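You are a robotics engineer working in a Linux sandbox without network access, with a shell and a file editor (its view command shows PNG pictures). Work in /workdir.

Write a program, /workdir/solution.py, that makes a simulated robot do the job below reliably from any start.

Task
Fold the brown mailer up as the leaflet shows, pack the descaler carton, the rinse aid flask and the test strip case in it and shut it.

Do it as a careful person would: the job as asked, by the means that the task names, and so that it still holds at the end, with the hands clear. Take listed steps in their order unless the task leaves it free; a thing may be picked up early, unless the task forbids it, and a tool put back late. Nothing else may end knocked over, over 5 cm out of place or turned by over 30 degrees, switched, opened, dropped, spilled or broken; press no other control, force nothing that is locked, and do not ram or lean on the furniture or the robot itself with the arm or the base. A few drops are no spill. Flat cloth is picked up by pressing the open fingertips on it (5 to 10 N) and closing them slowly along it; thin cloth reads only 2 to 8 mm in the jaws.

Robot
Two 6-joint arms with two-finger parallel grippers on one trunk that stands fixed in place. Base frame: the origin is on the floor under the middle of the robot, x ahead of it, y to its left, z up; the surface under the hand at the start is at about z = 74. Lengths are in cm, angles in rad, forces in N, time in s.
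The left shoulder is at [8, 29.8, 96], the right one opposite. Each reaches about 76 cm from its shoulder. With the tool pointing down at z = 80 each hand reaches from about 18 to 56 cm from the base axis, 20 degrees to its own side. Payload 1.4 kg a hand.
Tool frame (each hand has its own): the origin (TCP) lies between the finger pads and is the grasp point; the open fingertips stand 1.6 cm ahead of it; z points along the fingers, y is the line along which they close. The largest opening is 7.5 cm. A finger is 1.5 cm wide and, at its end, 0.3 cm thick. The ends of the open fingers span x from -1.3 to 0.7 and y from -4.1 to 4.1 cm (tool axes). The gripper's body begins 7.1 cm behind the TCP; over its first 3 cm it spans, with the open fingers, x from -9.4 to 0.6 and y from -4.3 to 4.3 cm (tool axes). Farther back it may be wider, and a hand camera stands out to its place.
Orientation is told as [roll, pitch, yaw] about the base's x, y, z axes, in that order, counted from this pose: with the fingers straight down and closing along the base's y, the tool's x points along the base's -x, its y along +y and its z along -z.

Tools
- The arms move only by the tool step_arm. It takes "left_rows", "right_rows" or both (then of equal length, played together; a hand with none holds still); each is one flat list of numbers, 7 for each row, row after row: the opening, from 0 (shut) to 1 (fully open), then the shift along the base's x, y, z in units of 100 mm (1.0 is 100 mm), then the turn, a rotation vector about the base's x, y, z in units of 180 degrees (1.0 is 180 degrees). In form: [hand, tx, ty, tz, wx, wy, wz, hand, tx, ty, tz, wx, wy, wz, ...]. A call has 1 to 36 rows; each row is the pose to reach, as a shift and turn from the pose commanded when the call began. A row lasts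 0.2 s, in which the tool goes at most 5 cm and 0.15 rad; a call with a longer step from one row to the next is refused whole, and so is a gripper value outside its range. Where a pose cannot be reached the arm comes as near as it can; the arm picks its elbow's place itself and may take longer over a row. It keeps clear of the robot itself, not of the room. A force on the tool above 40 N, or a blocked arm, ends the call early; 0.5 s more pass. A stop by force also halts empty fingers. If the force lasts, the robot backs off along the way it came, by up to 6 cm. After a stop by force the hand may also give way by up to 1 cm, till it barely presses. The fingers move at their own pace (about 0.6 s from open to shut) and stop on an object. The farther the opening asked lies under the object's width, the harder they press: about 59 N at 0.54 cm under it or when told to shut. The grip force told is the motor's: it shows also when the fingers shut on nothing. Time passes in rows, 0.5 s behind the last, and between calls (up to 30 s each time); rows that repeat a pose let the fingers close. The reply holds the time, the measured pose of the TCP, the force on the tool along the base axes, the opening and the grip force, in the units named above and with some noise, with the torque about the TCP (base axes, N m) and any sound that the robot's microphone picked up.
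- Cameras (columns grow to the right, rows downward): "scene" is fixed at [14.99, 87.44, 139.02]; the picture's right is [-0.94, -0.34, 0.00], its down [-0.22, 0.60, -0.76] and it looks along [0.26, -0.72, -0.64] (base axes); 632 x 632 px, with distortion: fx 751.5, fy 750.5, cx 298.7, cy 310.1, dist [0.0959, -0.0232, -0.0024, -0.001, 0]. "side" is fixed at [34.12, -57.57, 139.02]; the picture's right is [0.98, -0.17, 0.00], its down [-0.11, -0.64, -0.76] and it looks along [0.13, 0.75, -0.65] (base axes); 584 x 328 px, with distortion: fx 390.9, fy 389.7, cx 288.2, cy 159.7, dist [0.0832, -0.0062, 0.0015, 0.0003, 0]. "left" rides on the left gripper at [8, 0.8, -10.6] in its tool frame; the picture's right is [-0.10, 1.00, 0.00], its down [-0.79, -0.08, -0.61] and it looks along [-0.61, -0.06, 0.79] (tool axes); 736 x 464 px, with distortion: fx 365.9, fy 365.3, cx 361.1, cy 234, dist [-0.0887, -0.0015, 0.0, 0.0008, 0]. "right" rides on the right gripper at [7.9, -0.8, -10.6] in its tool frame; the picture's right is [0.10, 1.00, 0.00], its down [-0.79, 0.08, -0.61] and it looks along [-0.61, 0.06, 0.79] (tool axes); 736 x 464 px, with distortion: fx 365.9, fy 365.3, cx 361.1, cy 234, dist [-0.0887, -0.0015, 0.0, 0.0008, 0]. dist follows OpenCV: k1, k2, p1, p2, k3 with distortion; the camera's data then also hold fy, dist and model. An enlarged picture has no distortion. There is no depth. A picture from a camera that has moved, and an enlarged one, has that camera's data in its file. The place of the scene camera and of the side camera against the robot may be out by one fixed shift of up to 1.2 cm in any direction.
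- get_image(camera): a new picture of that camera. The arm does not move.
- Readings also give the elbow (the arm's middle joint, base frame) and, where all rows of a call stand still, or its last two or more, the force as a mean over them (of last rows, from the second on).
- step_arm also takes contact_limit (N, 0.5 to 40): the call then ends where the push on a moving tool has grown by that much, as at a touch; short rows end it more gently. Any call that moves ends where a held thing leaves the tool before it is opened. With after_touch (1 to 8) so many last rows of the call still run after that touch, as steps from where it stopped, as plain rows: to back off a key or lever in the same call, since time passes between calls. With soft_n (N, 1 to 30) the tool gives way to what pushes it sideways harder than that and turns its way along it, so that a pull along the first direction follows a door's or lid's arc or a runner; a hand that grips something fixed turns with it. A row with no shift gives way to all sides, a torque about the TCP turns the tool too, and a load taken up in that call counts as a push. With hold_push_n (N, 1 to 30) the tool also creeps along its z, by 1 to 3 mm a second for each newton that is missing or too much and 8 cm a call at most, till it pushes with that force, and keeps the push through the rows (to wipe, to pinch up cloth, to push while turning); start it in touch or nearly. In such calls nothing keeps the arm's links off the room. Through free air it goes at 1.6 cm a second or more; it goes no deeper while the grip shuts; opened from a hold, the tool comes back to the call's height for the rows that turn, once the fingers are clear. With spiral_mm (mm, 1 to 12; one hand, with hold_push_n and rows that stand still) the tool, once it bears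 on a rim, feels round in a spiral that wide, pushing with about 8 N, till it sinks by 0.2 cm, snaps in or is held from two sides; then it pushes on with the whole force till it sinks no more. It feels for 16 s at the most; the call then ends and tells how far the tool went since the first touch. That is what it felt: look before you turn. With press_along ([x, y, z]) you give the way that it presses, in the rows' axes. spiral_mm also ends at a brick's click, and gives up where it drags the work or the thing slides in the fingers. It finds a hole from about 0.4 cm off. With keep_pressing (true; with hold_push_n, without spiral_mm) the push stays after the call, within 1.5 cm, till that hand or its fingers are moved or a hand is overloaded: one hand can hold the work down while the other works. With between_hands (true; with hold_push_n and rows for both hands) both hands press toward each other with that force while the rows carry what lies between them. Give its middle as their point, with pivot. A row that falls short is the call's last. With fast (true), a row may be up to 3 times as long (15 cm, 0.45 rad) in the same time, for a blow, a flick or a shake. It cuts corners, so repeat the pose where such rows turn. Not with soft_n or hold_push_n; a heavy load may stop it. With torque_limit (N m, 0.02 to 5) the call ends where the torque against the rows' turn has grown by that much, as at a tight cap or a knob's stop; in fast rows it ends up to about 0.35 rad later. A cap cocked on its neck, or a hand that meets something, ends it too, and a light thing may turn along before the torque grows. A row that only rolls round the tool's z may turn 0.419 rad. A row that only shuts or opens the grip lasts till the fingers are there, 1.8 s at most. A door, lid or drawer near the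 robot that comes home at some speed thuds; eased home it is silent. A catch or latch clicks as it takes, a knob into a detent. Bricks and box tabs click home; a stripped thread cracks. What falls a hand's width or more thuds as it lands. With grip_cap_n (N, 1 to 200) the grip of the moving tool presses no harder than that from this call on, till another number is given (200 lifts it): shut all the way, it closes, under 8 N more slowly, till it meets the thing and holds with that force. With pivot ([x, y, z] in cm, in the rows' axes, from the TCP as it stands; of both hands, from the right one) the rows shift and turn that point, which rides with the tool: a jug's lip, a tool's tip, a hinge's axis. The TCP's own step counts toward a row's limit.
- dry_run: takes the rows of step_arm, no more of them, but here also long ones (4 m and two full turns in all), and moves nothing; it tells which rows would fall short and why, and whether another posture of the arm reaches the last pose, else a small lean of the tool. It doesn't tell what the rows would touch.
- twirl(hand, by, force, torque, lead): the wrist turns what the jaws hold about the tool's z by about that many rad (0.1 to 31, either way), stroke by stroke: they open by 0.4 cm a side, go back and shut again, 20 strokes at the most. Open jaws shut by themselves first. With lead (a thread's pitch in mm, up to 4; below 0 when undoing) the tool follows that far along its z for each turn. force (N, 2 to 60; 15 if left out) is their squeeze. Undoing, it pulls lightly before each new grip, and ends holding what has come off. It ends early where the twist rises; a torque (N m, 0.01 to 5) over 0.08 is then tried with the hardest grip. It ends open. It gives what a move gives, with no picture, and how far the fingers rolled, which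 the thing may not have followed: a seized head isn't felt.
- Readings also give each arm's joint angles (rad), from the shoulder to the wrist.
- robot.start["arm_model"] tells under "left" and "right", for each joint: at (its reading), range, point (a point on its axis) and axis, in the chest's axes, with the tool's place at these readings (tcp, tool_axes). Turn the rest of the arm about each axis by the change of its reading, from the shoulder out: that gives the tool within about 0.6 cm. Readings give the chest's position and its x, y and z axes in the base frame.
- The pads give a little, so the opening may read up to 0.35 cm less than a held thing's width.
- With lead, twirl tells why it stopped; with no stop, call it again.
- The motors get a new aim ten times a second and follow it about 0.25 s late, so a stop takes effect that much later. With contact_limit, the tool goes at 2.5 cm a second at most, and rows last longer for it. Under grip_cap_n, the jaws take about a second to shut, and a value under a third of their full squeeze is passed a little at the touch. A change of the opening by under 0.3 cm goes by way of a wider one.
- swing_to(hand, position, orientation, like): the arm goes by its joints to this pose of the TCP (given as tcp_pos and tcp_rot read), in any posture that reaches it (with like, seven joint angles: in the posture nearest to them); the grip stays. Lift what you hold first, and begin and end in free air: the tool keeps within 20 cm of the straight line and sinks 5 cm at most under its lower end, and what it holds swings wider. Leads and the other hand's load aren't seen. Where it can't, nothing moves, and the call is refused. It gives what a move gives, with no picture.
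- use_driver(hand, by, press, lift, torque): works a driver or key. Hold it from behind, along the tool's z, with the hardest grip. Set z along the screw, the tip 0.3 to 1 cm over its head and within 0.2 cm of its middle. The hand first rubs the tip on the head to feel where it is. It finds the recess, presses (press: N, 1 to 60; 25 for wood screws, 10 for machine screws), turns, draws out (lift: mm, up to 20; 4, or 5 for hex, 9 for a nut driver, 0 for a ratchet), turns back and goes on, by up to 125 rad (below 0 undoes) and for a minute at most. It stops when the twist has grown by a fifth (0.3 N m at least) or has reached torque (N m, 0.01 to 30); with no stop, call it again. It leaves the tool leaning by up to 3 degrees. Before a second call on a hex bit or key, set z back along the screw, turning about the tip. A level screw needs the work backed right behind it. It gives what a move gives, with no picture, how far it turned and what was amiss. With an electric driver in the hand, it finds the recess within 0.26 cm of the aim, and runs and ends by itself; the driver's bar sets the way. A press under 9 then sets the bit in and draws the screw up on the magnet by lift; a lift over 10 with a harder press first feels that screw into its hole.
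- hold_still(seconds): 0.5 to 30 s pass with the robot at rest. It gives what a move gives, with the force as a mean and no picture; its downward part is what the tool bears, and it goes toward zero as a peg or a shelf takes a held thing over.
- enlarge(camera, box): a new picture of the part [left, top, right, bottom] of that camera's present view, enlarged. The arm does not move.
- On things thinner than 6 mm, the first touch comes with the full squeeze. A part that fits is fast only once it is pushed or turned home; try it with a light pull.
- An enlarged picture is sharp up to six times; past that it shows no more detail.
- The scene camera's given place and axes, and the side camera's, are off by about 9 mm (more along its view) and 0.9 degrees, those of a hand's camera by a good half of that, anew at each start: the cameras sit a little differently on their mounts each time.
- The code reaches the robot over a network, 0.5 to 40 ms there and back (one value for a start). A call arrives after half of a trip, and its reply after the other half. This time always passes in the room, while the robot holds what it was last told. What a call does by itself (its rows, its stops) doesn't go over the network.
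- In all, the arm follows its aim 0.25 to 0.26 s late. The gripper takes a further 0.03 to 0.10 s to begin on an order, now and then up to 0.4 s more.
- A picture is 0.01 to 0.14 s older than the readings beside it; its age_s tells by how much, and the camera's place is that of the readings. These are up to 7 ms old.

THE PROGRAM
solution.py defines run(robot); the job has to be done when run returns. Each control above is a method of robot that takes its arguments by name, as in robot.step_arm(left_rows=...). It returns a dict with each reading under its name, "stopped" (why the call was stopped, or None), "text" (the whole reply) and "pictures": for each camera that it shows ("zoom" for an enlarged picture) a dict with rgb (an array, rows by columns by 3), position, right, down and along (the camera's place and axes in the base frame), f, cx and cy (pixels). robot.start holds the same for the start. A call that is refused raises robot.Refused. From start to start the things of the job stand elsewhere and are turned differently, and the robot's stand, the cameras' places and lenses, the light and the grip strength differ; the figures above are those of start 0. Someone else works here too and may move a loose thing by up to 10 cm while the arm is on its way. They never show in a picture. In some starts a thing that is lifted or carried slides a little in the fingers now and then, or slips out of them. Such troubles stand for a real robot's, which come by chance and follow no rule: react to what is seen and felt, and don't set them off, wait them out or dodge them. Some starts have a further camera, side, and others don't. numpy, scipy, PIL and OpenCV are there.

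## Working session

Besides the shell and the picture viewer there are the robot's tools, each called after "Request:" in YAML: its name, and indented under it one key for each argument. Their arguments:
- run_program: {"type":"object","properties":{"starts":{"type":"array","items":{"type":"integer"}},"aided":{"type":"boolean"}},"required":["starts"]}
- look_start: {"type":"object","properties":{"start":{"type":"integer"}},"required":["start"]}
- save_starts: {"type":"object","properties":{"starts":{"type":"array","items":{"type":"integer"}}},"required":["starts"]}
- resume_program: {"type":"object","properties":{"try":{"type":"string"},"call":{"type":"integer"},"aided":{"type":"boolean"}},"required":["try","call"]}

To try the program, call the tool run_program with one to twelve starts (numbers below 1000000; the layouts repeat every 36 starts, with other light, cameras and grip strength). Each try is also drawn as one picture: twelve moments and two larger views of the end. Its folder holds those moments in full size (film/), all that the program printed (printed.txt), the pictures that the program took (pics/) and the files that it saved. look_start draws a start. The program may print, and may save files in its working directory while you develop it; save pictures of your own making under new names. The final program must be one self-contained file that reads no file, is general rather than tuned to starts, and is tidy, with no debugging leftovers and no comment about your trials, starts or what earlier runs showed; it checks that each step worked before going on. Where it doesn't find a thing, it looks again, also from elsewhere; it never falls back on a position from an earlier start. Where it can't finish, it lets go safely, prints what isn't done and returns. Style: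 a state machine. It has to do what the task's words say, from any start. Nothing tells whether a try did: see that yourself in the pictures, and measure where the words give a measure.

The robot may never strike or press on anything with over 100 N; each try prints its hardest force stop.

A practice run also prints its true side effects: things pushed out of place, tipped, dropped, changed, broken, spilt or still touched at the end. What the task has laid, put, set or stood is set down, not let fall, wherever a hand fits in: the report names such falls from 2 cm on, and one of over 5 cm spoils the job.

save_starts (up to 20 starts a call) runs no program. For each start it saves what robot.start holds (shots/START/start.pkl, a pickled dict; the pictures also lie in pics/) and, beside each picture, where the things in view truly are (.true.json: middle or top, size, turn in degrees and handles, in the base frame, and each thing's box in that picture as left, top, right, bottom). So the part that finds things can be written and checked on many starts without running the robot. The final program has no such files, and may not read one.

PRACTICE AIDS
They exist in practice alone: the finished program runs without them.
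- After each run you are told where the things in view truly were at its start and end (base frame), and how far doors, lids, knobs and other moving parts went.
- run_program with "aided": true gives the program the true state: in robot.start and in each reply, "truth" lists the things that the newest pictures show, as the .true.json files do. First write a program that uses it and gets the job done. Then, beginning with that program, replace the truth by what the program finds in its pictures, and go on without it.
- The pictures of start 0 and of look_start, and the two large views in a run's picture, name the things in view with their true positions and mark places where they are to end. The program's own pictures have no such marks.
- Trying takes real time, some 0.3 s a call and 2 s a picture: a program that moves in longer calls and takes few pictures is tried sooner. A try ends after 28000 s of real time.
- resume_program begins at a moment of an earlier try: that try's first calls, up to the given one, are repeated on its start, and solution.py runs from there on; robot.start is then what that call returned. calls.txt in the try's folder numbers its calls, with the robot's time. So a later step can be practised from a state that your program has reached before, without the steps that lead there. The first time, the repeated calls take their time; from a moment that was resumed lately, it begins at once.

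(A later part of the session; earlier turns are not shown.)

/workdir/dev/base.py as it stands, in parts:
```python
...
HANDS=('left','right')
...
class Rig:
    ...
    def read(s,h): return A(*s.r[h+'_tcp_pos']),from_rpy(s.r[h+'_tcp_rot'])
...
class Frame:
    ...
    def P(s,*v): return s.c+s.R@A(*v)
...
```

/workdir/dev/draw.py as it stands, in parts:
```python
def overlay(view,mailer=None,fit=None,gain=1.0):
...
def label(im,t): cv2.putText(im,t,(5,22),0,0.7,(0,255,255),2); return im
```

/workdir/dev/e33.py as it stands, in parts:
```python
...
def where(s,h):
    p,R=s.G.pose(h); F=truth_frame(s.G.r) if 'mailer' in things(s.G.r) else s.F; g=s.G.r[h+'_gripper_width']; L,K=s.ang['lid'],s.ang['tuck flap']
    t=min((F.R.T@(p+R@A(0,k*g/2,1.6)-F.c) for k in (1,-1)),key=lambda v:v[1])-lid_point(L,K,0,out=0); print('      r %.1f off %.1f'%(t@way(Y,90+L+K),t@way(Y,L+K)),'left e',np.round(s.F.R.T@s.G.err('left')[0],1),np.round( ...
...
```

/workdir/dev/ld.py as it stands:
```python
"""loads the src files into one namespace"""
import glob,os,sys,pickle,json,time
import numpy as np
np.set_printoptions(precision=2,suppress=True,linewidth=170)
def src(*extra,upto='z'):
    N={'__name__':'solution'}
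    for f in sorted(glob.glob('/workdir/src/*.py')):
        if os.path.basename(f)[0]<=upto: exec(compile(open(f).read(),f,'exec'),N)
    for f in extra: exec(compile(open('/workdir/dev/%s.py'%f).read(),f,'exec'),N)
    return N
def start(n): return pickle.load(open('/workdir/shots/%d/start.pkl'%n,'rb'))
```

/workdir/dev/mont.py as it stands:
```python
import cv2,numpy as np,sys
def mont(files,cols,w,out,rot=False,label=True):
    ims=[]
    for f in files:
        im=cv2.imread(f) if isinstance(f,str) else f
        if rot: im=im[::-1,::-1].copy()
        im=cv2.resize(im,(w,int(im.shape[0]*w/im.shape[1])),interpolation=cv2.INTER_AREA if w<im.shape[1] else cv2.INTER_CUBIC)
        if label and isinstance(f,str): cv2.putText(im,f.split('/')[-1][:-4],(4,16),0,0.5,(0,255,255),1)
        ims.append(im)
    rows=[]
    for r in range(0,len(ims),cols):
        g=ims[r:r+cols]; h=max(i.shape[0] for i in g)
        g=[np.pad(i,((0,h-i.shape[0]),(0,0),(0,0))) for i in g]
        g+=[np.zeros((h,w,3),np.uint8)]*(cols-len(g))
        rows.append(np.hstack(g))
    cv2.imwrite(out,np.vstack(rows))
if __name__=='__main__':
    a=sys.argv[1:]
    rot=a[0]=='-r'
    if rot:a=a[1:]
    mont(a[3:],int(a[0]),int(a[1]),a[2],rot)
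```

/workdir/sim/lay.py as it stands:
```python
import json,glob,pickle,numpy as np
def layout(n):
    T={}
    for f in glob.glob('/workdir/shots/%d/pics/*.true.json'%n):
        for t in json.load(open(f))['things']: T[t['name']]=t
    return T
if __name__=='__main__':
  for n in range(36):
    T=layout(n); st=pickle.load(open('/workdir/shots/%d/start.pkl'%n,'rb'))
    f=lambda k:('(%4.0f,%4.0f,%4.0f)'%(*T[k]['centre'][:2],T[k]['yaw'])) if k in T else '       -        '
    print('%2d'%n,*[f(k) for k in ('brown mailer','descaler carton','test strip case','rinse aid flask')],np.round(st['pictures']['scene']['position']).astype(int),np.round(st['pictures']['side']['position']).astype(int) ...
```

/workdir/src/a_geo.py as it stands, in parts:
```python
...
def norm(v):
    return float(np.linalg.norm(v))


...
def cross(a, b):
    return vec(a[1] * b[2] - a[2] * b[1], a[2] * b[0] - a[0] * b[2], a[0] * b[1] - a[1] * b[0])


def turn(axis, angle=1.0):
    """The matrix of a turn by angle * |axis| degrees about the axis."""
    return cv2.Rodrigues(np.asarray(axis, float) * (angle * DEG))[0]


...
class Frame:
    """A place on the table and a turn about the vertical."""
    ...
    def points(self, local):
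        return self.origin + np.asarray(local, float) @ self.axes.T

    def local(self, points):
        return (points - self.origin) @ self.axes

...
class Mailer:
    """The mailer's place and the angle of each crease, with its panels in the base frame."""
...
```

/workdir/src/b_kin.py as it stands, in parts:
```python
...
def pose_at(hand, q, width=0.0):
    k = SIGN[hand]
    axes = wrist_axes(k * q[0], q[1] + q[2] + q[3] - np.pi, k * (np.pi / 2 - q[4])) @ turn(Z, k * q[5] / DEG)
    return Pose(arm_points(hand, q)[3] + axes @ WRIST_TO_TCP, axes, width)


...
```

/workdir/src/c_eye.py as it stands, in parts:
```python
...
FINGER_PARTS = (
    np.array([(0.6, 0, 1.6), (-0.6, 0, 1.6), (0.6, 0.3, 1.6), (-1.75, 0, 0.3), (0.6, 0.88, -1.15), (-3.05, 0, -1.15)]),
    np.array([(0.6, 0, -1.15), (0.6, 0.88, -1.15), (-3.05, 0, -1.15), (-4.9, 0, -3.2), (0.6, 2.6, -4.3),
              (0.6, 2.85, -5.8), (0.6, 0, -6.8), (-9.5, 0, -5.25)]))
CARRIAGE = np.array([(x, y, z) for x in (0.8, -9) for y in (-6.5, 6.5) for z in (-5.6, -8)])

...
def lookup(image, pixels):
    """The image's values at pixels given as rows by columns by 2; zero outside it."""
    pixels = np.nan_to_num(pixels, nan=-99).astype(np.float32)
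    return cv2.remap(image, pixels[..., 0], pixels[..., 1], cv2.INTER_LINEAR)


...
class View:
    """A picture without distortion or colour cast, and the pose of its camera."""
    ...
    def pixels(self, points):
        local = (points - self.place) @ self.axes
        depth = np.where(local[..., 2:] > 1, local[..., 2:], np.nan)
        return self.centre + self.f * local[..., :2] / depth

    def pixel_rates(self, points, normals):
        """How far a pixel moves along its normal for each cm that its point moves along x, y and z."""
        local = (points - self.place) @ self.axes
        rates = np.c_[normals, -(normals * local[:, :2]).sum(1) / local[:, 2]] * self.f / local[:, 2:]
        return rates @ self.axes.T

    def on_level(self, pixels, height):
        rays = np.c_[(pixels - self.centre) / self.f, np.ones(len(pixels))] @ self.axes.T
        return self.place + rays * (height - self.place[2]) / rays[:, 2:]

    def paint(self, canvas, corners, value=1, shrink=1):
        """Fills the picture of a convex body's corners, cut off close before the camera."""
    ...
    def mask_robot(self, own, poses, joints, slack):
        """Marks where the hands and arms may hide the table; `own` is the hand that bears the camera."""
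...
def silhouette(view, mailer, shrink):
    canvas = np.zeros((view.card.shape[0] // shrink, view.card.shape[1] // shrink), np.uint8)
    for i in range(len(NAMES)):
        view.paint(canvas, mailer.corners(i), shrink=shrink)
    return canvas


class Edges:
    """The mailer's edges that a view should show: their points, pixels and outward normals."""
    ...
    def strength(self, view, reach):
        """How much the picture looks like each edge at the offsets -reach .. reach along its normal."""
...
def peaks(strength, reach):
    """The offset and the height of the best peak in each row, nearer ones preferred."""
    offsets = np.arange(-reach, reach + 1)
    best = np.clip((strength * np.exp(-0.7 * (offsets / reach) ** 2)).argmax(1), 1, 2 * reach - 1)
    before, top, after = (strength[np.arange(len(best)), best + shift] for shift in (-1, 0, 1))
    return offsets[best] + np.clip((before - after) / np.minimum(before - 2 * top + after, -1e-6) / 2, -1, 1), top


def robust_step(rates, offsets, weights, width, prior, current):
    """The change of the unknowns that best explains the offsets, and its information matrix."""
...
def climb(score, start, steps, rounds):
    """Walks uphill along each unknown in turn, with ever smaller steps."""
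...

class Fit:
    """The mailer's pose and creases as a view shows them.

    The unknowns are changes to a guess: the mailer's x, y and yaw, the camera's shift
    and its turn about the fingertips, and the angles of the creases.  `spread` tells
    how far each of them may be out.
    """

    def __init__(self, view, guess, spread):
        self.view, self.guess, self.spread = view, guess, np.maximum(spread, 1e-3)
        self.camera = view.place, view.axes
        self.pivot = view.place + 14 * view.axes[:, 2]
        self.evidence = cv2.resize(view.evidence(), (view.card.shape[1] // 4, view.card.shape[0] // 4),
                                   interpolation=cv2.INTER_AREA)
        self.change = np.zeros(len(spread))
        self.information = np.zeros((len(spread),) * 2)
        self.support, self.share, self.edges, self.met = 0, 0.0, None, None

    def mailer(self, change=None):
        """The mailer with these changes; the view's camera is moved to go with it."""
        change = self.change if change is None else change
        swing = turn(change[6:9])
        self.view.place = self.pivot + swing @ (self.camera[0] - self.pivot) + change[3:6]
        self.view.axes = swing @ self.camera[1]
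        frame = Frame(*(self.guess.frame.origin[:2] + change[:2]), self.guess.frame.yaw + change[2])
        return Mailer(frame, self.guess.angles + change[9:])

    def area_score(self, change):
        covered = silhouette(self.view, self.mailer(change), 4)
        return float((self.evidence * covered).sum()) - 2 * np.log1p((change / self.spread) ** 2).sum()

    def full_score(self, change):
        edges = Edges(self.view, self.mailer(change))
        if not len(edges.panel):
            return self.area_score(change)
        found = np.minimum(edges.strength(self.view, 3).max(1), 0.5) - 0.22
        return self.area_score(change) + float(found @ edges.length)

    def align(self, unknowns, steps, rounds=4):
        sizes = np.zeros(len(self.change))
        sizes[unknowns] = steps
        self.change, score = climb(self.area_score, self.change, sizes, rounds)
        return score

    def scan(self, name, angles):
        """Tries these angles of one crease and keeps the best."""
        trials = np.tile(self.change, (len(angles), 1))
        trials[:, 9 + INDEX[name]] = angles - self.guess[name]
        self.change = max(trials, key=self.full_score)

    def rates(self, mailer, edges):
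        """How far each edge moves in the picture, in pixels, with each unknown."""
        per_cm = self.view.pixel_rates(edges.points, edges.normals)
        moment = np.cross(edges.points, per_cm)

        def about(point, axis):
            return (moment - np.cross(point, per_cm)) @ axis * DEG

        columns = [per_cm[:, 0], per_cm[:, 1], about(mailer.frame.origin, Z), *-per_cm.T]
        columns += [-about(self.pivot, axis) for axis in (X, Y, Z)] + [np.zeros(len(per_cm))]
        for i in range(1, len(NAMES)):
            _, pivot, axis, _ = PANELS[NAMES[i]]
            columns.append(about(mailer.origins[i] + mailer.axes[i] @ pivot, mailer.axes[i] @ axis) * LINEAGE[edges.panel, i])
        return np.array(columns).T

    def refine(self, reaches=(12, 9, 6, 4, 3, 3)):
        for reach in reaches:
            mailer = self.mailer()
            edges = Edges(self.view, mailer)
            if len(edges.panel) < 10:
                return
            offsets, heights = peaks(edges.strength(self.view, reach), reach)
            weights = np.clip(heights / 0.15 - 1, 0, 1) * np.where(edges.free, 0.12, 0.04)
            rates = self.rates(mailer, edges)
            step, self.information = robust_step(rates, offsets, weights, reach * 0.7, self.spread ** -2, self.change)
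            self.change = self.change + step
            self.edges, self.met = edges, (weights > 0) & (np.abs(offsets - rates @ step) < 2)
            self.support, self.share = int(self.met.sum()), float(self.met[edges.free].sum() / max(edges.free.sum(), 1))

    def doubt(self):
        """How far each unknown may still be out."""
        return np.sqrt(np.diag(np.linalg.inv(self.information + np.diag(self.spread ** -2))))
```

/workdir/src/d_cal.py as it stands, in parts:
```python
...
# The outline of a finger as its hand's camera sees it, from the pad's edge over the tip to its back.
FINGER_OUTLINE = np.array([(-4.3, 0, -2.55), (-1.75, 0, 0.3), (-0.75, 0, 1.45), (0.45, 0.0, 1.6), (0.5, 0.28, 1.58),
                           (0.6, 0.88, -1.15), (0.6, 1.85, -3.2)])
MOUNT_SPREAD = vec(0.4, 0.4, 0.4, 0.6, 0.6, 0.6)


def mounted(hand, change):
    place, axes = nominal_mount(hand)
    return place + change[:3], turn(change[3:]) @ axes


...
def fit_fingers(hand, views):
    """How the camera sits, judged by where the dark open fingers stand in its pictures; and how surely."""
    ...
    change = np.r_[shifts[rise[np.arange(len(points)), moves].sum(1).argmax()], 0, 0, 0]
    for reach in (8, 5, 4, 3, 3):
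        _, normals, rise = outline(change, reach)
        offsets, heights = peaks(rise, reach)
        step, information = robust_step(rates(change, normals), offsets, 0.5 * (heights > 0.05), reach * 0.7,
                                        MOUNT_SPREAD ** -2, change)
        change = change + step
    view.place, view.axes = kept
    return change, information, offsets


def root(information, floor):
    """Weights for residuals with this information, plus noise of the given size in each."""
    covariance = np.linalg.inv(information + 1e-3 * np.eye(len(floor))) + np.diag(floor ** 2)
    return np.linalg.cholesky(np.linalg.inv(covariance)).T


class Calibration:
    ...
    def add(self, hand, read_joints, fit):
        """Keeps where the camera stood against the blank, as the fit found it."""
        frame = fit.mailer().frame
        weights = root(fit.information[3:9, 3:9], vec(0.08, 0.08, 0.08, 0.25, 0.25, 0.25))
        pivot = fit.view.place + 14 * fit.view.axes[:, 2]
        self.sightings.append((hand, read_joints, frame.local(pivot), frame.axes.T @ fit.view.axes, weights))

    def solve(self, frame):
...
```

```bash
cd /workdir/src; python3 - <<'E'
s=open('c_eye.py').read()
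i=s.index('class Fit:')
s=s[:i]+'''class Fit:
    """The mailer's pose and creases as some views show them.

    The unknowns are changes to a guess: the mailer's x, y and yaw, the angle of each
    crease, and for each camera a shift and a turn about its fingertips.  The spreads
    tell how far each of them may be out.
    """

    CREASES, CAMERAS = 3, 3 + len(NAMES)

    def __init__(self, views, guess, pose_spread, crease_spread, camera_spread):
        self.views, self.guess = views, guess
        self.spread = np.maximum(np.r_[pose_spread, crease_spread, np.tile(camera_spread, len(views))], 1e-3)
        self.cameras = [(view.place, view.axes, view.place + 14 * view.axes[:, 2]) for view in views]
        self.evidence = [cv2.resize(view.evidence(), (view.card.shape[1] // 4, view.card.shape[0] // 4),
                                    interpolation=cv2.INTER_AREA) for view in views]
        self.change = np.zeros(len(self.spread))
        self.information = np.zeros((len(self.spread),) * 2)
        self.support, self.share = 0, 0.0

    def mailer(self, change=None):
        """The mailer with these changes; the views' cameras are moved to go with it."""
        change = self.change if change is None else change
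        for view, (place, axes, pivot), own in zip(self.views, self.cameras, change[self.CAMERAS:].reshape(-1, 6)):
            swing = turn(own[3:])
            view.place, view.axes = pivot + swing @ (place - pivot) + own[:3], swing @ axes
        frame = Frame(*(self.guess.frame.origin[:2] + change[:2]), self.guess.frame.yaw + change[2])
        return Mailer(frame, self.guess.angles + change[self.CREASES:self.CAMERAS])

    def area_score(self, change):
        mailer = self.mailer(change)
        covered = sum((evidence * silhouette(view, mailer, 4)).sum() for view, evidence in zip(self.views, self.evidence))
        return float(covered) - 2 * np.log1p((change / self.spread) ** 2).sum()

    def full_score(self, change):
        score, mailer = self.area_score(change), self.mailer(change)
        for view in self.views:
            edges = Edges(view, mailer)
            if len(edges.panel):
                score += (np.minimum(edges.strength(view, 3).max(1), 0.5) - 0.22) @ edges.length
        return score

    def align(self, unknowns, steps, rounds=4):
        sizes = np.zeros(len(self.change))
        sizes[unknowns] = steps
        self.change, score = climb(self.area_score, self.change, sizes, rounds)
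        return score

    def scan(self, name, angles):
        """Tries these angles of one crease and keeps the best."""
        trials = np.tile(self.change, (len(angles), 1))
        trials[:, self.CREASES + INDEX[name]] = angles - self.guess[name]
        self.change = max(trials, key=self.full_score)

    def rates(self, number, mailer, edges):
        """How far each edge moves in one view, in pixels, with each unknown."""
        per_cm = self.views[number].pixel_rates(edges.points, edges.normals)
        moment = np.cross(edges.points, per_cm)

        def about(point):
            return (moment - np.cross(point, per_cm)) * DEG

        rates = np.zeros((len(per_cm), len(self.change)))
        rates[:, :3] = np.c_[per_cm[:, :2], about(mailer.frame.origin) @ Z]
        for i in range(1, len(NAMES)):
            _, pivot, axis, _ = PANELS[NAMES[i]]
            turning = about(mailer.origins[i] + mailer.axes[i] @ pivot) @ (mailer.axes[i] @ axis)
            rates[:, self.CREASES + i] = turning * LINEAGE[edges.panel, i]
        first = self.CAMERAS + 6 * number
        rates[:, first:first + 6] = -np.c_[per_cm, about(self.cameras[number][2])]
        return rates

    def refine(self, reaches=(12, 9, 6, 4, 3, 3)):
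        """Moves the model's edges onto the nearest edges in the pictures."""
        for reach in reaches:
            mailer, found = self.mailer(), []
            for number, view in enumerate(self.views):
                edges = Edges(view, mailer)
                if len(edges.panel):
                    found.append((self.rates(number, mailer, edges), *peaks(edges.strength(view, reach), reach), edges.free))
            if not found:
                self.support, self.share = 0, 0.0
                return
            rates, offsets, heights, free = (np.concatenate(part) for part in zip(*found))
            weights = np.clip(heights / 0.15 - 1, 0, 1) * np.where(free, 0.12, 0.04)
            step, self.information = robust_step(rates, offsets, weights, reach * 0.7, self.spread ** -2, self.change)
            self.change = self.change + step
            met = (weights > 0) & (np.abs(offsets - rates @ step) < 2)
            self.support, self.share = int(met.sum()), met[free].sum() / max(free.sum(), 1)

    def doubt(self):
        """How far each unknown may still be out."""
        return np.sqrt(np.diag(np.linalg.inv(self.information + np.diag(self.spread ** -2))))


# Each item's length, width and height, and its colour, in the order of packing.
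ITEMS = {
    'test strip case': (vec(7.6, 4.4, 1.6), vec(-0.63, -0.64)),
    'descaler carton': (vec(8.5, 5.0, 1.8), vec(1.1, 0.49)),
    'rinse aid flask': (vec(9.1, 4.6, 2.0), vec(-0.82, -0.33)),
}
BLOCK = np.array(list(product((-0.5, 0.5), (-0.5, 0.5), (0, 1))))


def item_corners(name, frame, floor=0.0):
    return frame.points(BLOCK * ITEMS[name][0] + floor * Z)


def item_colour(view, name):
    """From 0 to 1, how well each pixel has the item's colour."""
    colour = ITEMS[name][1].astype(np.float32)
    depth = view.chroma @ colour / (colour @ colour)
    astray = np.abs(view.chroma @ (colour[::-1] * (1, -1)).astype(np.float32)) / (colour @ colour)
    least = 0.6 if colour[0] > 0 else 0.35
    return np.clip((depth - least) / 0.15, 0, 1) * np.clip(2 - astray / (0.03 + 0.07 * np.abs(depth)), 0, 1) * view.inside


def spot_item(view, name, near=None):
    """Rough places of patches of the item's colour and size, the likeliest first."""
    patches = cv2.morphologyEx((item_colour(view, name) > 0.5).astype(np.uint8), cv2.MORPH_CLOSE, np.ones((5, 5)))
    _, _, sizes, middles = cv2.connectedComponentsWithStats(patches)
    places = view.on_level(middles[1:], TABLE + 1.4)
    areas = sizes[1:, 4] * (np.linalg.norm(places - view.place, axis=1) / view.f) ** 2
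    found = [(area, place) for area, place in zip(areas, places)
             if 4 < area < 70 and 12 < place[0] < 85 and -48 < place[1] < 60 and (place - view.place) @ view.axes[:, 2] > 0]
    found.sort(key=lambda each: -min(each[0], 25) + (0 if near is None else norm(each[1][:2] - near[:2])))
    return [place for _, place in found]


def fit_item(view, name, near, floor=0.0):
    """The item's frame near a rough place, and the share of it that is in plain view."""
    colour = item_colour(view, name)
    size = ITEMS[name][0]
    ring = Frame(*near[:2], 0).points([(8 * cos(angle), 8 * sin(angle), 0) for angle in range(0, 360, 10)])
    around = lookup(view.light * view.clear, view.pixels(ring)[None])
    ground = np.median(around[around > 3]) if (around > 3).any() else np.median(view.light)
    white = np.clip((view.light - ground - 0.1) / 0.15, 0, 1) * (np.abs(view.chroma[..., 0]) < 0.25)
    evidence = np.maximum(colour, (1.05 * white - 0.5) * view.clear + colour).astype(np.float32)
    slopes = np.dstack([cv2.Sobel(view.light, -1, *order, scale=1 / 8) for order in ((1, 0), (0, 1))])
    contrast = np.minimum(cv2.GaussianBlur(np.linalg.norm(slopes, axis=2), (0, 0), 1), 0.06) * view.clear

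    def covered(values):
        canvas = np.zeros(colour.shape, np.uint8)
        view.paint(canvas, item_corners(name, Frame(*values), floor))
        return canvas

    def score(values):
        canvas = covered(values)
        rim = canvas - cv2.erode(canvas, np.ones((3, 3)))
        return cv2.mean(evidence, canvas)[0] * cv2.countNonZero(canvas) + 25 * cv2.mean(contrast, rim)[0] * cv2.countNonZero(rim)

    first = max(((*near[:2], yaw) for yaw in range(0, 180, 15)), key=score)
    values, _ = climb(score, first, (1, 1, 10), 4)
    canvas = covered(values)
    middle = Frame(*values).points(size[2] * Z)
    whole = size[0] * size[1] * (view.f / norm(middle - view.place)) ** 2
    seen = min(1.0, (canvas * view.clear).sum() / max(whole * 0.7, canvas.sum(), 1))
    return Frame(*values), seen * min(1.0, cv2.mean(colour, canvas)[0] / 0.3)


'''
open('c_eye.py','w').write(s)
s=open('d_cal.py').read()
a=s.index('FINGER_OUTLINE ='); b=s.index('MOUNT_SPREAD =')
s=s[:a]+'''FINGER_OUTLINE = np.array([(-3.26, 0.03, -2.05), (-1.67, 0, 0.2), (-0.4, -0.01, 1.55), (0.59, 0, 1.6),
                           (0.66, 0.24, 1.59), (0.73, 0.69, -1.2), (0.74, 1.55, -3.29)])
'''+s[b:]
s=s.replace("return change, information, offsets","return change, information")
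s=s.replace("""        frame = fit.mailer().frame
        weights = root(fit.information[3:9, 3:9], vec(0.08, 0.08, 0.08, 0.25, 0.25, 0.25))
        pivot = fit.view.place + 14 * fit.view.axes[:, 2]
        self.sightings.append((hand, read_joints, frame.local(pivot), frame.axes.T @ fit.view.axes, weights))
""","""        frame, view = fit.mailer().frame, fit.views[0]
        weights = root(fit.information[Fit.CAMERAS:, Fit.CAMERAS:], CAMERA_SPREAD)
        pivot = view.place + 14 * view.axes[:, 2]
        self.sightings.append((hand, read_joints, frame.local(pivot), frame.axes.T @ view.axes, weights))
""")
s=s.replace("MOUNT_SPREAD = vec(0.4, 0.4, 0.4, 0.6, 0.6, 0.6)\n","MOUNT_SPREAD = vec(0.4, 0.4, 0.4, 0.6, 0.6, 0.6)\nCAMERA_SPREAD = vec(0.08, 0.08, 0.08, 0.25, 0.25, 0.25)\n")
open('d_cal.py','w').write(s)
s=open('c_eye.py').read()
s=s.replace("""    np.array([(0.6, 0, 1.6), (-0.6, 0, 1.6), (0.6, 0.3, 1.6), (-1.75, 0, 0.3), (0.6, 0.88, -1.15), (-3.05, 0, -1.15)]),
    np.array([(0.6, 0, -1.15), (0.6, 0.88, -1.15), (-3.05, 0, -1.15), (-4.9, 0, -3.2), (0.6, 2.6, -4.3),
              (0.6, 2.85, -5.8), (0.6, 0, -6.8), (-9.5, 0, -5.25)]))""","""    np.array([(0.7, 0, 1.6), (-0.5, 0, 1.6), (0.7, 0.3, 1.6), (-1.7, 0, 0.2), (0.7, 0.7, -1.2), (-2.7, 0, -1.2)]),
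    np.array([(0.7, 0, -1.2), (0.7, 0.7, -1.2), (-2.7, 0, -1.2), (-4.5, 0, -3.6), (0.7, 2.2, -4.5),
              (0.7, 2.6, -5.9), (0.7, 0, -6.8), (-6.5, 0, -5.25)]))""").replace("for x in (0.8, -9) for y in (-6.5, 6.5) for z in (-5.6, -8)","for x in (0.8, -4) for y in (-6.3, 6.3) for z in (-5.8, -8)")
open('c_eye.py','w').write(s)
E
cd /workdir; cat > /tmp/a.py <<'E'
from ld import *
from lay import layout
from mont import mont
N=src('draw'); globals().update({k:v for k,v in N.items() if k[0]!='_'})
ims=[]; E={n:[] for n in ITEMS}; t=time.time()
for n in range(36):
    st=start(n); T=layout(n); m=T['brown mailer']; F=Frame(*m['centre'][:2],m['yaw'])
    q={h:np.delete(st[h+'_joint angles'],2) for h in HANDS}; P={h:pose_at(h,q[h],7.5) for h in HANDS}; seen=set()
    for h in HANDS:
        v=View(st['pictures'][h]); c,_=fit_fingers(h,[v]); p,a=mounted(h,c); v.place,v.axes=P[h].place+P[h].axes@p,P[h].axes@a; v.mask_robot(h,P,q,4)
        f=Fit([v],Mailer(F),[0]*3,[0]*17,[1.5,1.5,1,3,3,4]); f.align([20,21,22,25],[1,1,1,3]); f.refine(); f.mailer()
        for nm in ITEMS:
            S=spot_item(v,nm); tr=T[nm]
            for p in S:
                if norm(p[:2]-tr['centre'][:2])>5: print('false',n,h,nm,p,len(S))
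            if S and norm(S[0][:2]-tr['centre'][:2])<5:
                G,sn=fit_item(v,nm,S[0]); e=Frame(*tr['centre'][:2],tr['yaw']).local(G.origin); ey=(G.yaw-tr['yaw']+90)%180-90; E[nm].append((*e[:2],ey,sn)); seen.add(nm)
                if sn>0.85 and (abs(e[0])>0.9 or abs(e[1])>0.6 or abs(ey)>7) and len(ims)<24:
                    im=overlay(v); px=v.pixels(item_corners(nm,G)); cv2.polylines(im,[cv2.convexHull(px.astype(np.int32))],True,(0,0,255)); c=px.mean(0).astype(int); im=np.pad(im,((60,60),(60,60),(0,0)))[c[1]:c[1]+120,c[0]:c[0]+120]
                    ims.append(label(cv2.resize(im,(240,240)),'%d %.1f %.1f %.0f'%(n,e[0],e[1],ey)))
    if len(seen)<3: print(n,'unseen',set(ITEMS)-seen)
for nm,e in E.items():
    e=np.array(e); g=e[e[:,3]>0.85]; print(nm,len(e),len(g),g.mean(0),g.std(0),abs(g).max(0))
print(time.time()-t); mont(ims,6,240,'view/a.png')
E
sim/run /tmp/a.py
```

```text
false 0 right rinse aid flask [ 49.71 -34.69  75.4 ] 1
false 1 right rinse aid flask [ 49.13 -44.13  75.4 ] 1
1 unseen {'descaler carton'}
false 2 right rinse aid flask [ 54.48 -39.52  75.4 ] 2
false 3 right rinse aid flask [ 49.18 -45.37  75.4 ] 1
3 unseen {'rinse aid flask'}
4 unseen {'descaler carton'}
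false 6 right rinse aid flask [ 54.19 -34.07  75.4 ] 1Traceback (most recent call last):
  File "/tmp/a.py", line 20, in <module>
    ims.append(label(cv2.resize(im,(240,240)),'%d %.1f %.1f %.0f'%(n,e[0],e[1],ey)))
                     ~~~~~~~~~~^^^^^^^^^^^^^^
cv2.error: OpenCV(4.12.0) /io/opencv/modules/imgproc/src/resize.cpp:4208: error: (-215:Assertion failed) !ssize.empty() in function 'resize'
```

View /workdir/view/a.png

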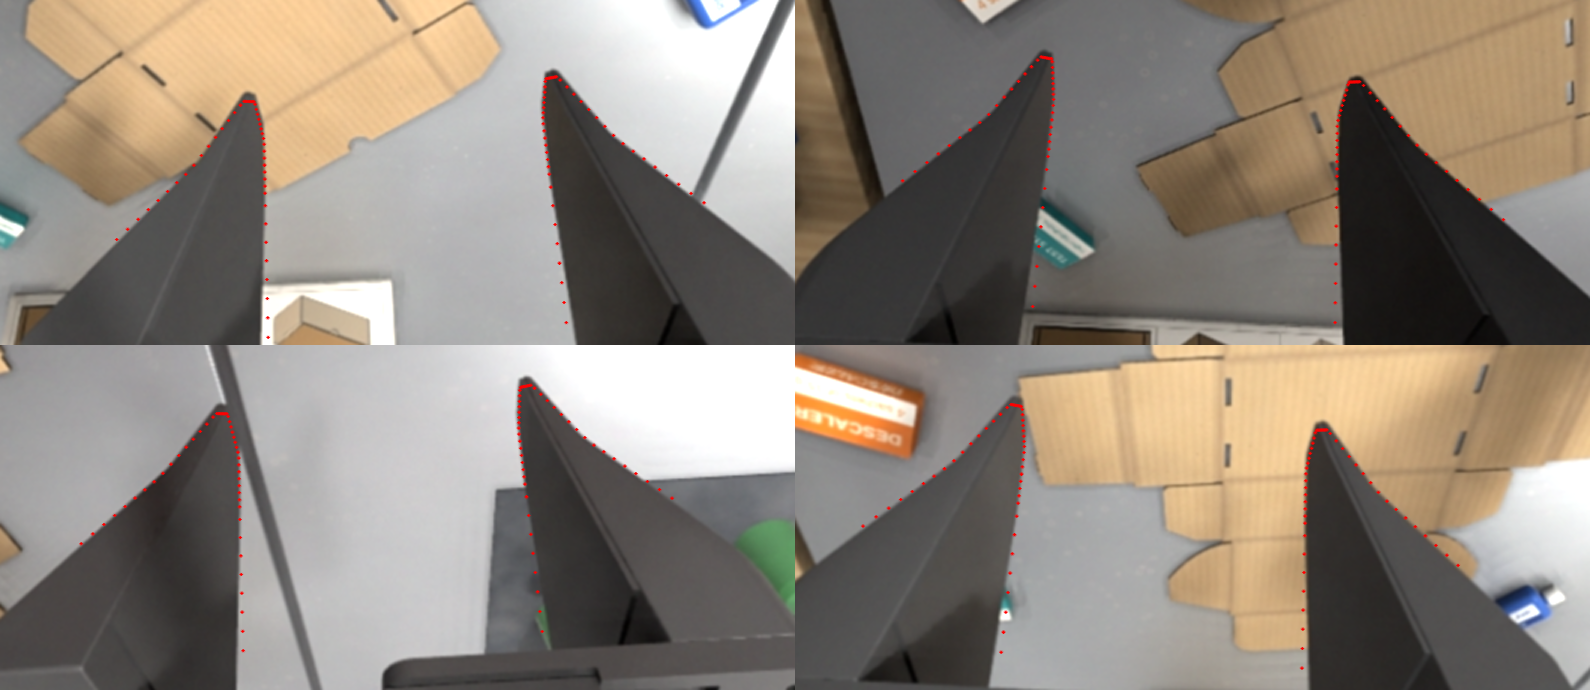

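```bash
cd /workdir; ls; ls src dev sim data; wc -l src/*.py dev/*.py; cat src/a_geo.py
```

```text
data
dev
pics
runs
shots
sim
solution.py
src
start0
view
data:
c20.pkl
c20_fit.pkl
c21.pkl
c21_fit.pkl

dev:
base.py
draw.py
e1.py
e10.py
e11.py
e12.py
e13.py
e14.py
e15.py
e16.py
e17.py
e18.py
e19.py
e2.py
e20.py
e21.py
e22.py
e23.py
e24.py
e25.py
e26.py
e27.py
e28.py
e29.py
e3.py
e30.py
e31.py
e32.py
e33.py
e34.py
e4.py
e5.py
e6.py
e7.py
e8.py
e9.py
f1.py
kin.py
ld.py
mk.py
mont.py
p1.py
p2.py
p3.py
p4.py
p5.py
survey.py
t.py
tap.py
v1.py

sim:
cal.py
fing.py
go.py
lay.py
model.py
model_old.py
outline.py
robot.py
run
t1.py
t10.py
t11.py
t12.py
t2.py
t3.py
t4.py
t5.py
t6.py
t7.py
t8.py
t9.py
top.py

src:
a_geo.py
b_kin.py
c_eye.py
d_cal.py
   277 src/a_geo.py
   126 src/b_kin.py
   395 src/c_eye.py
   110 src/d_cal.py
   199 dev/base.py
    12 dev/draw.py
    32 dev/e1.py
    10 dev/e10.py
    19 dev/e11.py
    12 dev/e12.py
     8 dev/e13.py
    27 dev/e14.py
     7 dev/e15.py
    27 dev/e16.py
     7 dev/e17.py
    16 dev/e18.py
    11 dev/e19.py
    22 dev/e2.py
    16 dev/e20.py
     8 dev/e21.py
     9 dev/e22.py
    21 dev/e23.py
    28 dev/e24.py
    26 dev/e25.py
    23 dev/e26.py
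    20 dev/e27.py
    48 dev/e28.py
    10 dev/e29.py
    27 dev/e3.py
    14 dev/e30.py
     8 dev/e31.py
    33 dev/e32.py
    26 dev/e33.py
     9 dev/e34.py
    30 dev/e4.py
    18 dev/e5.py
     9 dev/e6.py
     7 dev/e7.py
    13 dev/e8.py
    25 dev/e9.py
     9 dev/f1.py
    19 dev/kin.py
    11 dev/ld.py
     6 dev/mk.py
    21 dev/mont.py
    52 dev/p1.py
    93 dev/p2.py
    95 dev/p3.py
    63 dev/p4.py
   148 dev/p5.py
    12 dev/survey.py
    13 dev/t.py
    19 dev/tap.py
    79 dev/v1.py
  2385 total
"""Folds the flat mailer, packs the three items and shuts the lid.

The program is a state machine (class Job).  Each state looks at the mailer with
a hand camera, does one fold, looks again and names the state that comes next.

Lengths are in cm, forces in N, torques in N m.  Joint angles are in rad, all
other angles in degrees.  The mailer's own frame has its origin on the table under
the middle of the base panel, x toward the right wall and y toward the lid.
"""
from itertools import product

import cv2
import numpy as np
from scipy.optimize import least_squares
from scipy.spatial.transform import Rotation

# ------------------------------------------------------------------ geometry

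DEG = np.pi / 180
TABLE = 74.0
X, Y, Z = np.eye(3)
DOWN = np.diag([-1.0, 1.0, -1.0])


class Setback(Exception):
    """A step did not go as planned; the state machine looks again and carries on."""


def vec(*values):
    return np.array(values, float)


def norm(v):
    return float(np.linalg.norm(v))


def sin(angle):
    return np.sin(angle * DEG)


def cos(angle):
    return np.cos(angle * DEG)


def wrap(angle):
    return (angle + 180) % 360 - 180


def cross(a, b):
    return vec(a[1] * b[2] - a[2] * b[1], a[2] * b[0] - a[0] * b[2], a[0] * b[1] - a[1] * b[0])


def turn(axis, angle=1.0):
    """The matrix of a turn by angle * |axis| degrees about the axis."""
    return cv2.Rodrigues(np.asarray(axis, float) * (angle * DEG))[0]


def turn_of(matrix):
    """A matrix's turn as a vector in degrees."""
    return Rotation.from_matrix(matrix).as_rotvec() / DEG


def way(outward, angle):
    """The direction that rises by the angle from a level one."""
    return outward * cos(angle) + Z * sin(angle)


def aim(fingers, tail):
    """Tool axes with z along `fingers` and the gripper's long side (-x) toward `tail`."""
    z = fingers / norm(fingers)
    x = z * (tail @ z) - tail
    x = x / norm(x)
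    return np.array([x, cross(z, x), z]).T


class Pose:
    """A hand's place, its axes, its opening, and the force and torque it is to exert."""

    def __init__(self, place, axes, width=0.0, force=(0, 0, 0), torque=(0, 0, 0)):
        self.place = np.asarray(place, float)
        self.axes = axes
        self.width = width
        self.force = np.asarray(force, float)
        self.torque = np.asarray(torque, float)

    def opened(self, width):
        return Pose(self.place, self.axes, width, self.force, self.torque)

    def loaded(self, force=(0, 0, 0), at=None, torque=(0, 0, 0)):
        lever = np.zeros(3) if at is None else (at - self.place) / 100
        return Pose(self.place, self.axes, self.width, force, cross(lever, force) + torque)

    def shifted(self, by):
        return Pose(self.place + by, self.axes, self.width)

    def raised(self, by):
        return self.shifted(by * Z)

    def drawn(self, by):
        return self.shifted(-by * self.axes[:, 2])

    def turned(self, matrix, about=0.0, shift=0.0):
        place = about + matrix @ (self.place - about) + shift
        return Pose(place, matrix @ self.axes, self.width, matrix @ self.force, matrix @ self.torque)

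    def toward(self, other, part):
        def mix(a, b):
            return a + (b - a) * part
        axes = turn(turn_of(other.axes @ self.axes.T), part) @ self.axes
        return Pose(mix(self.place, other.place), axes, mix(self.width, other.width),
                    mix(self.force, other.force), mix(self.torque, other.torque))


def tips_at(point, fingers, tail, width=0.0, force=(0, 0, 0), jaw=None, lean=0.0):
    """The pose that puts the fingertips at a point.

    With `jaw`, the tip of the finger on that side goes there.  `lean` lifts the
    gripper's long side, so that the tips rest on their other corner.
    """
    axes = aim(fingers, tail) @ turn(Y, -lean)
    side = 0.0 if jaw is None else np.sign(axes[:, 1] @ jaw) * width / 2
    tip = vec(0.6 * min(1.0, max(-1.0, lean / 8)), side, 1.6)
    return Pose(point - axes @ tip, axes, width).loaded(force, at=point)


class Frame:
    """A place on the table and a turn about the vertical."""

    def __init__(self, x, y, yaw):
        self.origin = vec(x, y, TABLE)
        self.yaw = wrap(yaw)
        self.axes = turn(Z, yaw)

    def points(self, local):
        return self.origin + np.asarray(local, float) @ self.axes.T

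    def local(self, points):
        return (points - self.origin) @ self.axes

    def pose(self, local):
        return local.turned(self.axes, shift=self.origin)

    def poses(self, path):
        return [self.pose(local) for local in path]

    def local_pose(self, pose):
        return pose.turned(self.axes.T, self.origin, -self.origin)

    def toward(self, other, part):
        x, y, _ = self.origin + (other.origin - self.origin) * part
        return Frame(x, y, self.yaw + wrap(other.yaw - self.yaw) * part)


# -------------------------------------------------------------------- mailer

HANDS = ('left', 'right')
OTHER = {'left': 'right', 'right': 'left'}
SIGN = {'left': -1, 'right': 1}
CARD = 0.3
WALL = 6.91
HALF_DEPTH = 5.39
LID_DEPTH = 10.46


def flipped(outline, sx=1, sy=1):
    points = [(sx * x, sy * y) for x, y in outline]
    return points if sx * sy > 0 else points[::-1]


def symmetric(outline):
    return outline + flipped(outline, -1)


def blank_panels():
    """Each panel's parent, a point on its crease, the crease's axis and its flat outline."""
    ear = [(9.49, 5.68), (14.2, 5.68), (14.62, 6.08), (14.62, 10.5), (12.1, 11.95), (9.49, 12.18)]
    wing = [(8.72, 12.57), (9.9, 12.7), (11.0, 13.1), (12.9, 14.6), (14.7, 16.85), (14.72, 19.9), (8.72, 22.05)]
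    outer = [(9.82, -5.5), (16.73, -5.5), (16.73, 5.5), (9.82, 5.5)]
    top = [(16.73, -5.13), (17.41, -5.13), (17.41, 5.13), (16.73, 5.13)]
    inner = [(17.41, -5.13), (24.3, -4.82), (24.3, 4.82), (17.41, 5.13)]
    panels = {
        'base': (None, 0 * X, X, symmetric([(9.82, -5.39), (9.82, 5.39)])),
        'front': ('base', -5.39 * Y, -X, symmetric([(9.49, -12.3), (9.49, -5.39)])),
        'back': ('base', 5.39 * Y, X, symmetric([(9.49, 5.39), (9.49, 12.3)])),
        'lid': ('back', 12.3 * Y, X, symmetric([(8.72, 12.3), (8.72, 22.76)])),
        'tuck': ('lid', 22.76 * Y, X, symmetric([(8.35, 22.76), (8.35, 26.6), (7.6, 28.3), (5.9, 29.0)])),
    }
    for side, k in SIGN.items():
        panels[side + ' front ear'] = ('front', k * 9.49 * X, -k * Y, flipped(ear, k, -1))
        panels[side + ' back ear'] = ('back', k * 9.49 * X, -k * Y, flipped(ear, k))
        panels[side + ' wing'] = ('lid', k * 8.72 * X, -k * Y, flipped(wing, k))
        panels[side + ' outer'] = ('base', k * 9.82 * X, -k * Y, flipped(outer, k))
        panels[side + ' top'] = (side + ' outer', k * 16.73 * X, -k * Y, flipped(top, k))
        panels[side + ' inner'] = (side + ' top', k * 17.41 * X, -k * Y, flipped(inner, k))
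    return panels


PANELS = blank_panels()
NAMES = list(PANELS)
INDEX = {name: i for i, name in enumerate(NAMES)}
PARENT = [INDEX.get(panel[0], -1) for panel in PANELS.values()]
OUTLINES = [np.array(panel[3]) for panel in PANELS.values()]


def panel_borders():
    """For each panel, rows (a, b, c) such that a x + b y + c is the distance outside a border."""
    borders = np.tile(vec(0, 0, -99), (len(NAMES), 8, 1))
    for i, outline in enumerate(OUTLINES):
        along = np.roll(outline, -1, axis=0) - outline
        outward = along[:, ::-1] * (1, -1) / np.linalg.norm(along, axis=1)[:, None]
        borders[i, :len(outline)] = np.c_[outward, -(outward * outline).sum(1)]
    return borders


def panel_lineage():
    """Entry [i, j] is true where panel i turns with the crease of panel j."""
    lineage = np.eye(len(NAMES), dtype=bool)
    for i in range(1, len(NAMES)):
        lineage[i] |= lineage[PARENT[i]]
    return lineage


BORDERS = panel_borders()
LINEAGE = panel_lineage()


class Mailer:
    """The mailer's place and the angle of each crease, with its panels in the base frame."""

    def __init__(self, frame, angles=None):
        self.frame = frame
        self.angles = np.zeros(len(NAMES)) if angles is None else np.array(angles, float)
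        self.axes = np.empty((len(NAMES), 3, 3))
        self.origins = np.empty((len(NAMES), 3))
        self.axes[0], self.origins[0] = frame.axes, frame.origin + CARD / 2 * Z
        for i in range(1, len(NAMES)):
            _, pivot, axis, _ = PANELS[NAMES[i]]
            fold = turn(axis, self.angles[i])
            self.axes[i] = self.axes[PARENT[i]] @ fold
            self.origins[i] = self.origins[PARENT[i]] + self.axes[PARENT[i]] @ (pivot - fold @ pivot)

    def __getitem__(self, name):
        return self.angles[INDEX[name]]

    def folded(self, changes):
        angles = self.angles.copy()
        for name, angle in changes.items():
            angles[INDEX[name]] = angle
        return Mailer(self.frame, angles)

    def moved(self, frame):
        return Mailer(frame, self.angles)

    def corners(self, i):
        return self.origins[i] + OUTLINES[i] @ self.axes[i, :, :2].T

    def in_panels(self, points):
        """The points in each panel's own axes: panels by points by 3."""
        return (points[None] - self.origins[:, None]) @ self.axes

    def distances(self, points):
        """The distance of each point from each panel."""
        local = self.in_panels(points)
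        return np.hypot(np.maximum(outside_borders(local), 0), local[..., 2]) - CARD / 2

    def hides(self, eye, points):
        """Whether a panel lies between the eye and each point."""
        start, end = self.in_panels(eye[None]), self.in_panels(points)
        through = (start[..., 2] * end[..., 2] < 0) & (np.abs(end[..., 2]) > CARD * 0.6)
        part = start[..., 2] / np.where(through, start[..., 2] - end[..., 2], 1.0)
        return (through & (outside_borders(start + (end - start) * part[..., None]) < 0.1)).any(0)


def outside_borders(local):
    return (local[..., :2] @ BORDERS[..., :2].transpose(0, 2, 1) + BORDERS[:, None, :, 2]).max(-1)
```

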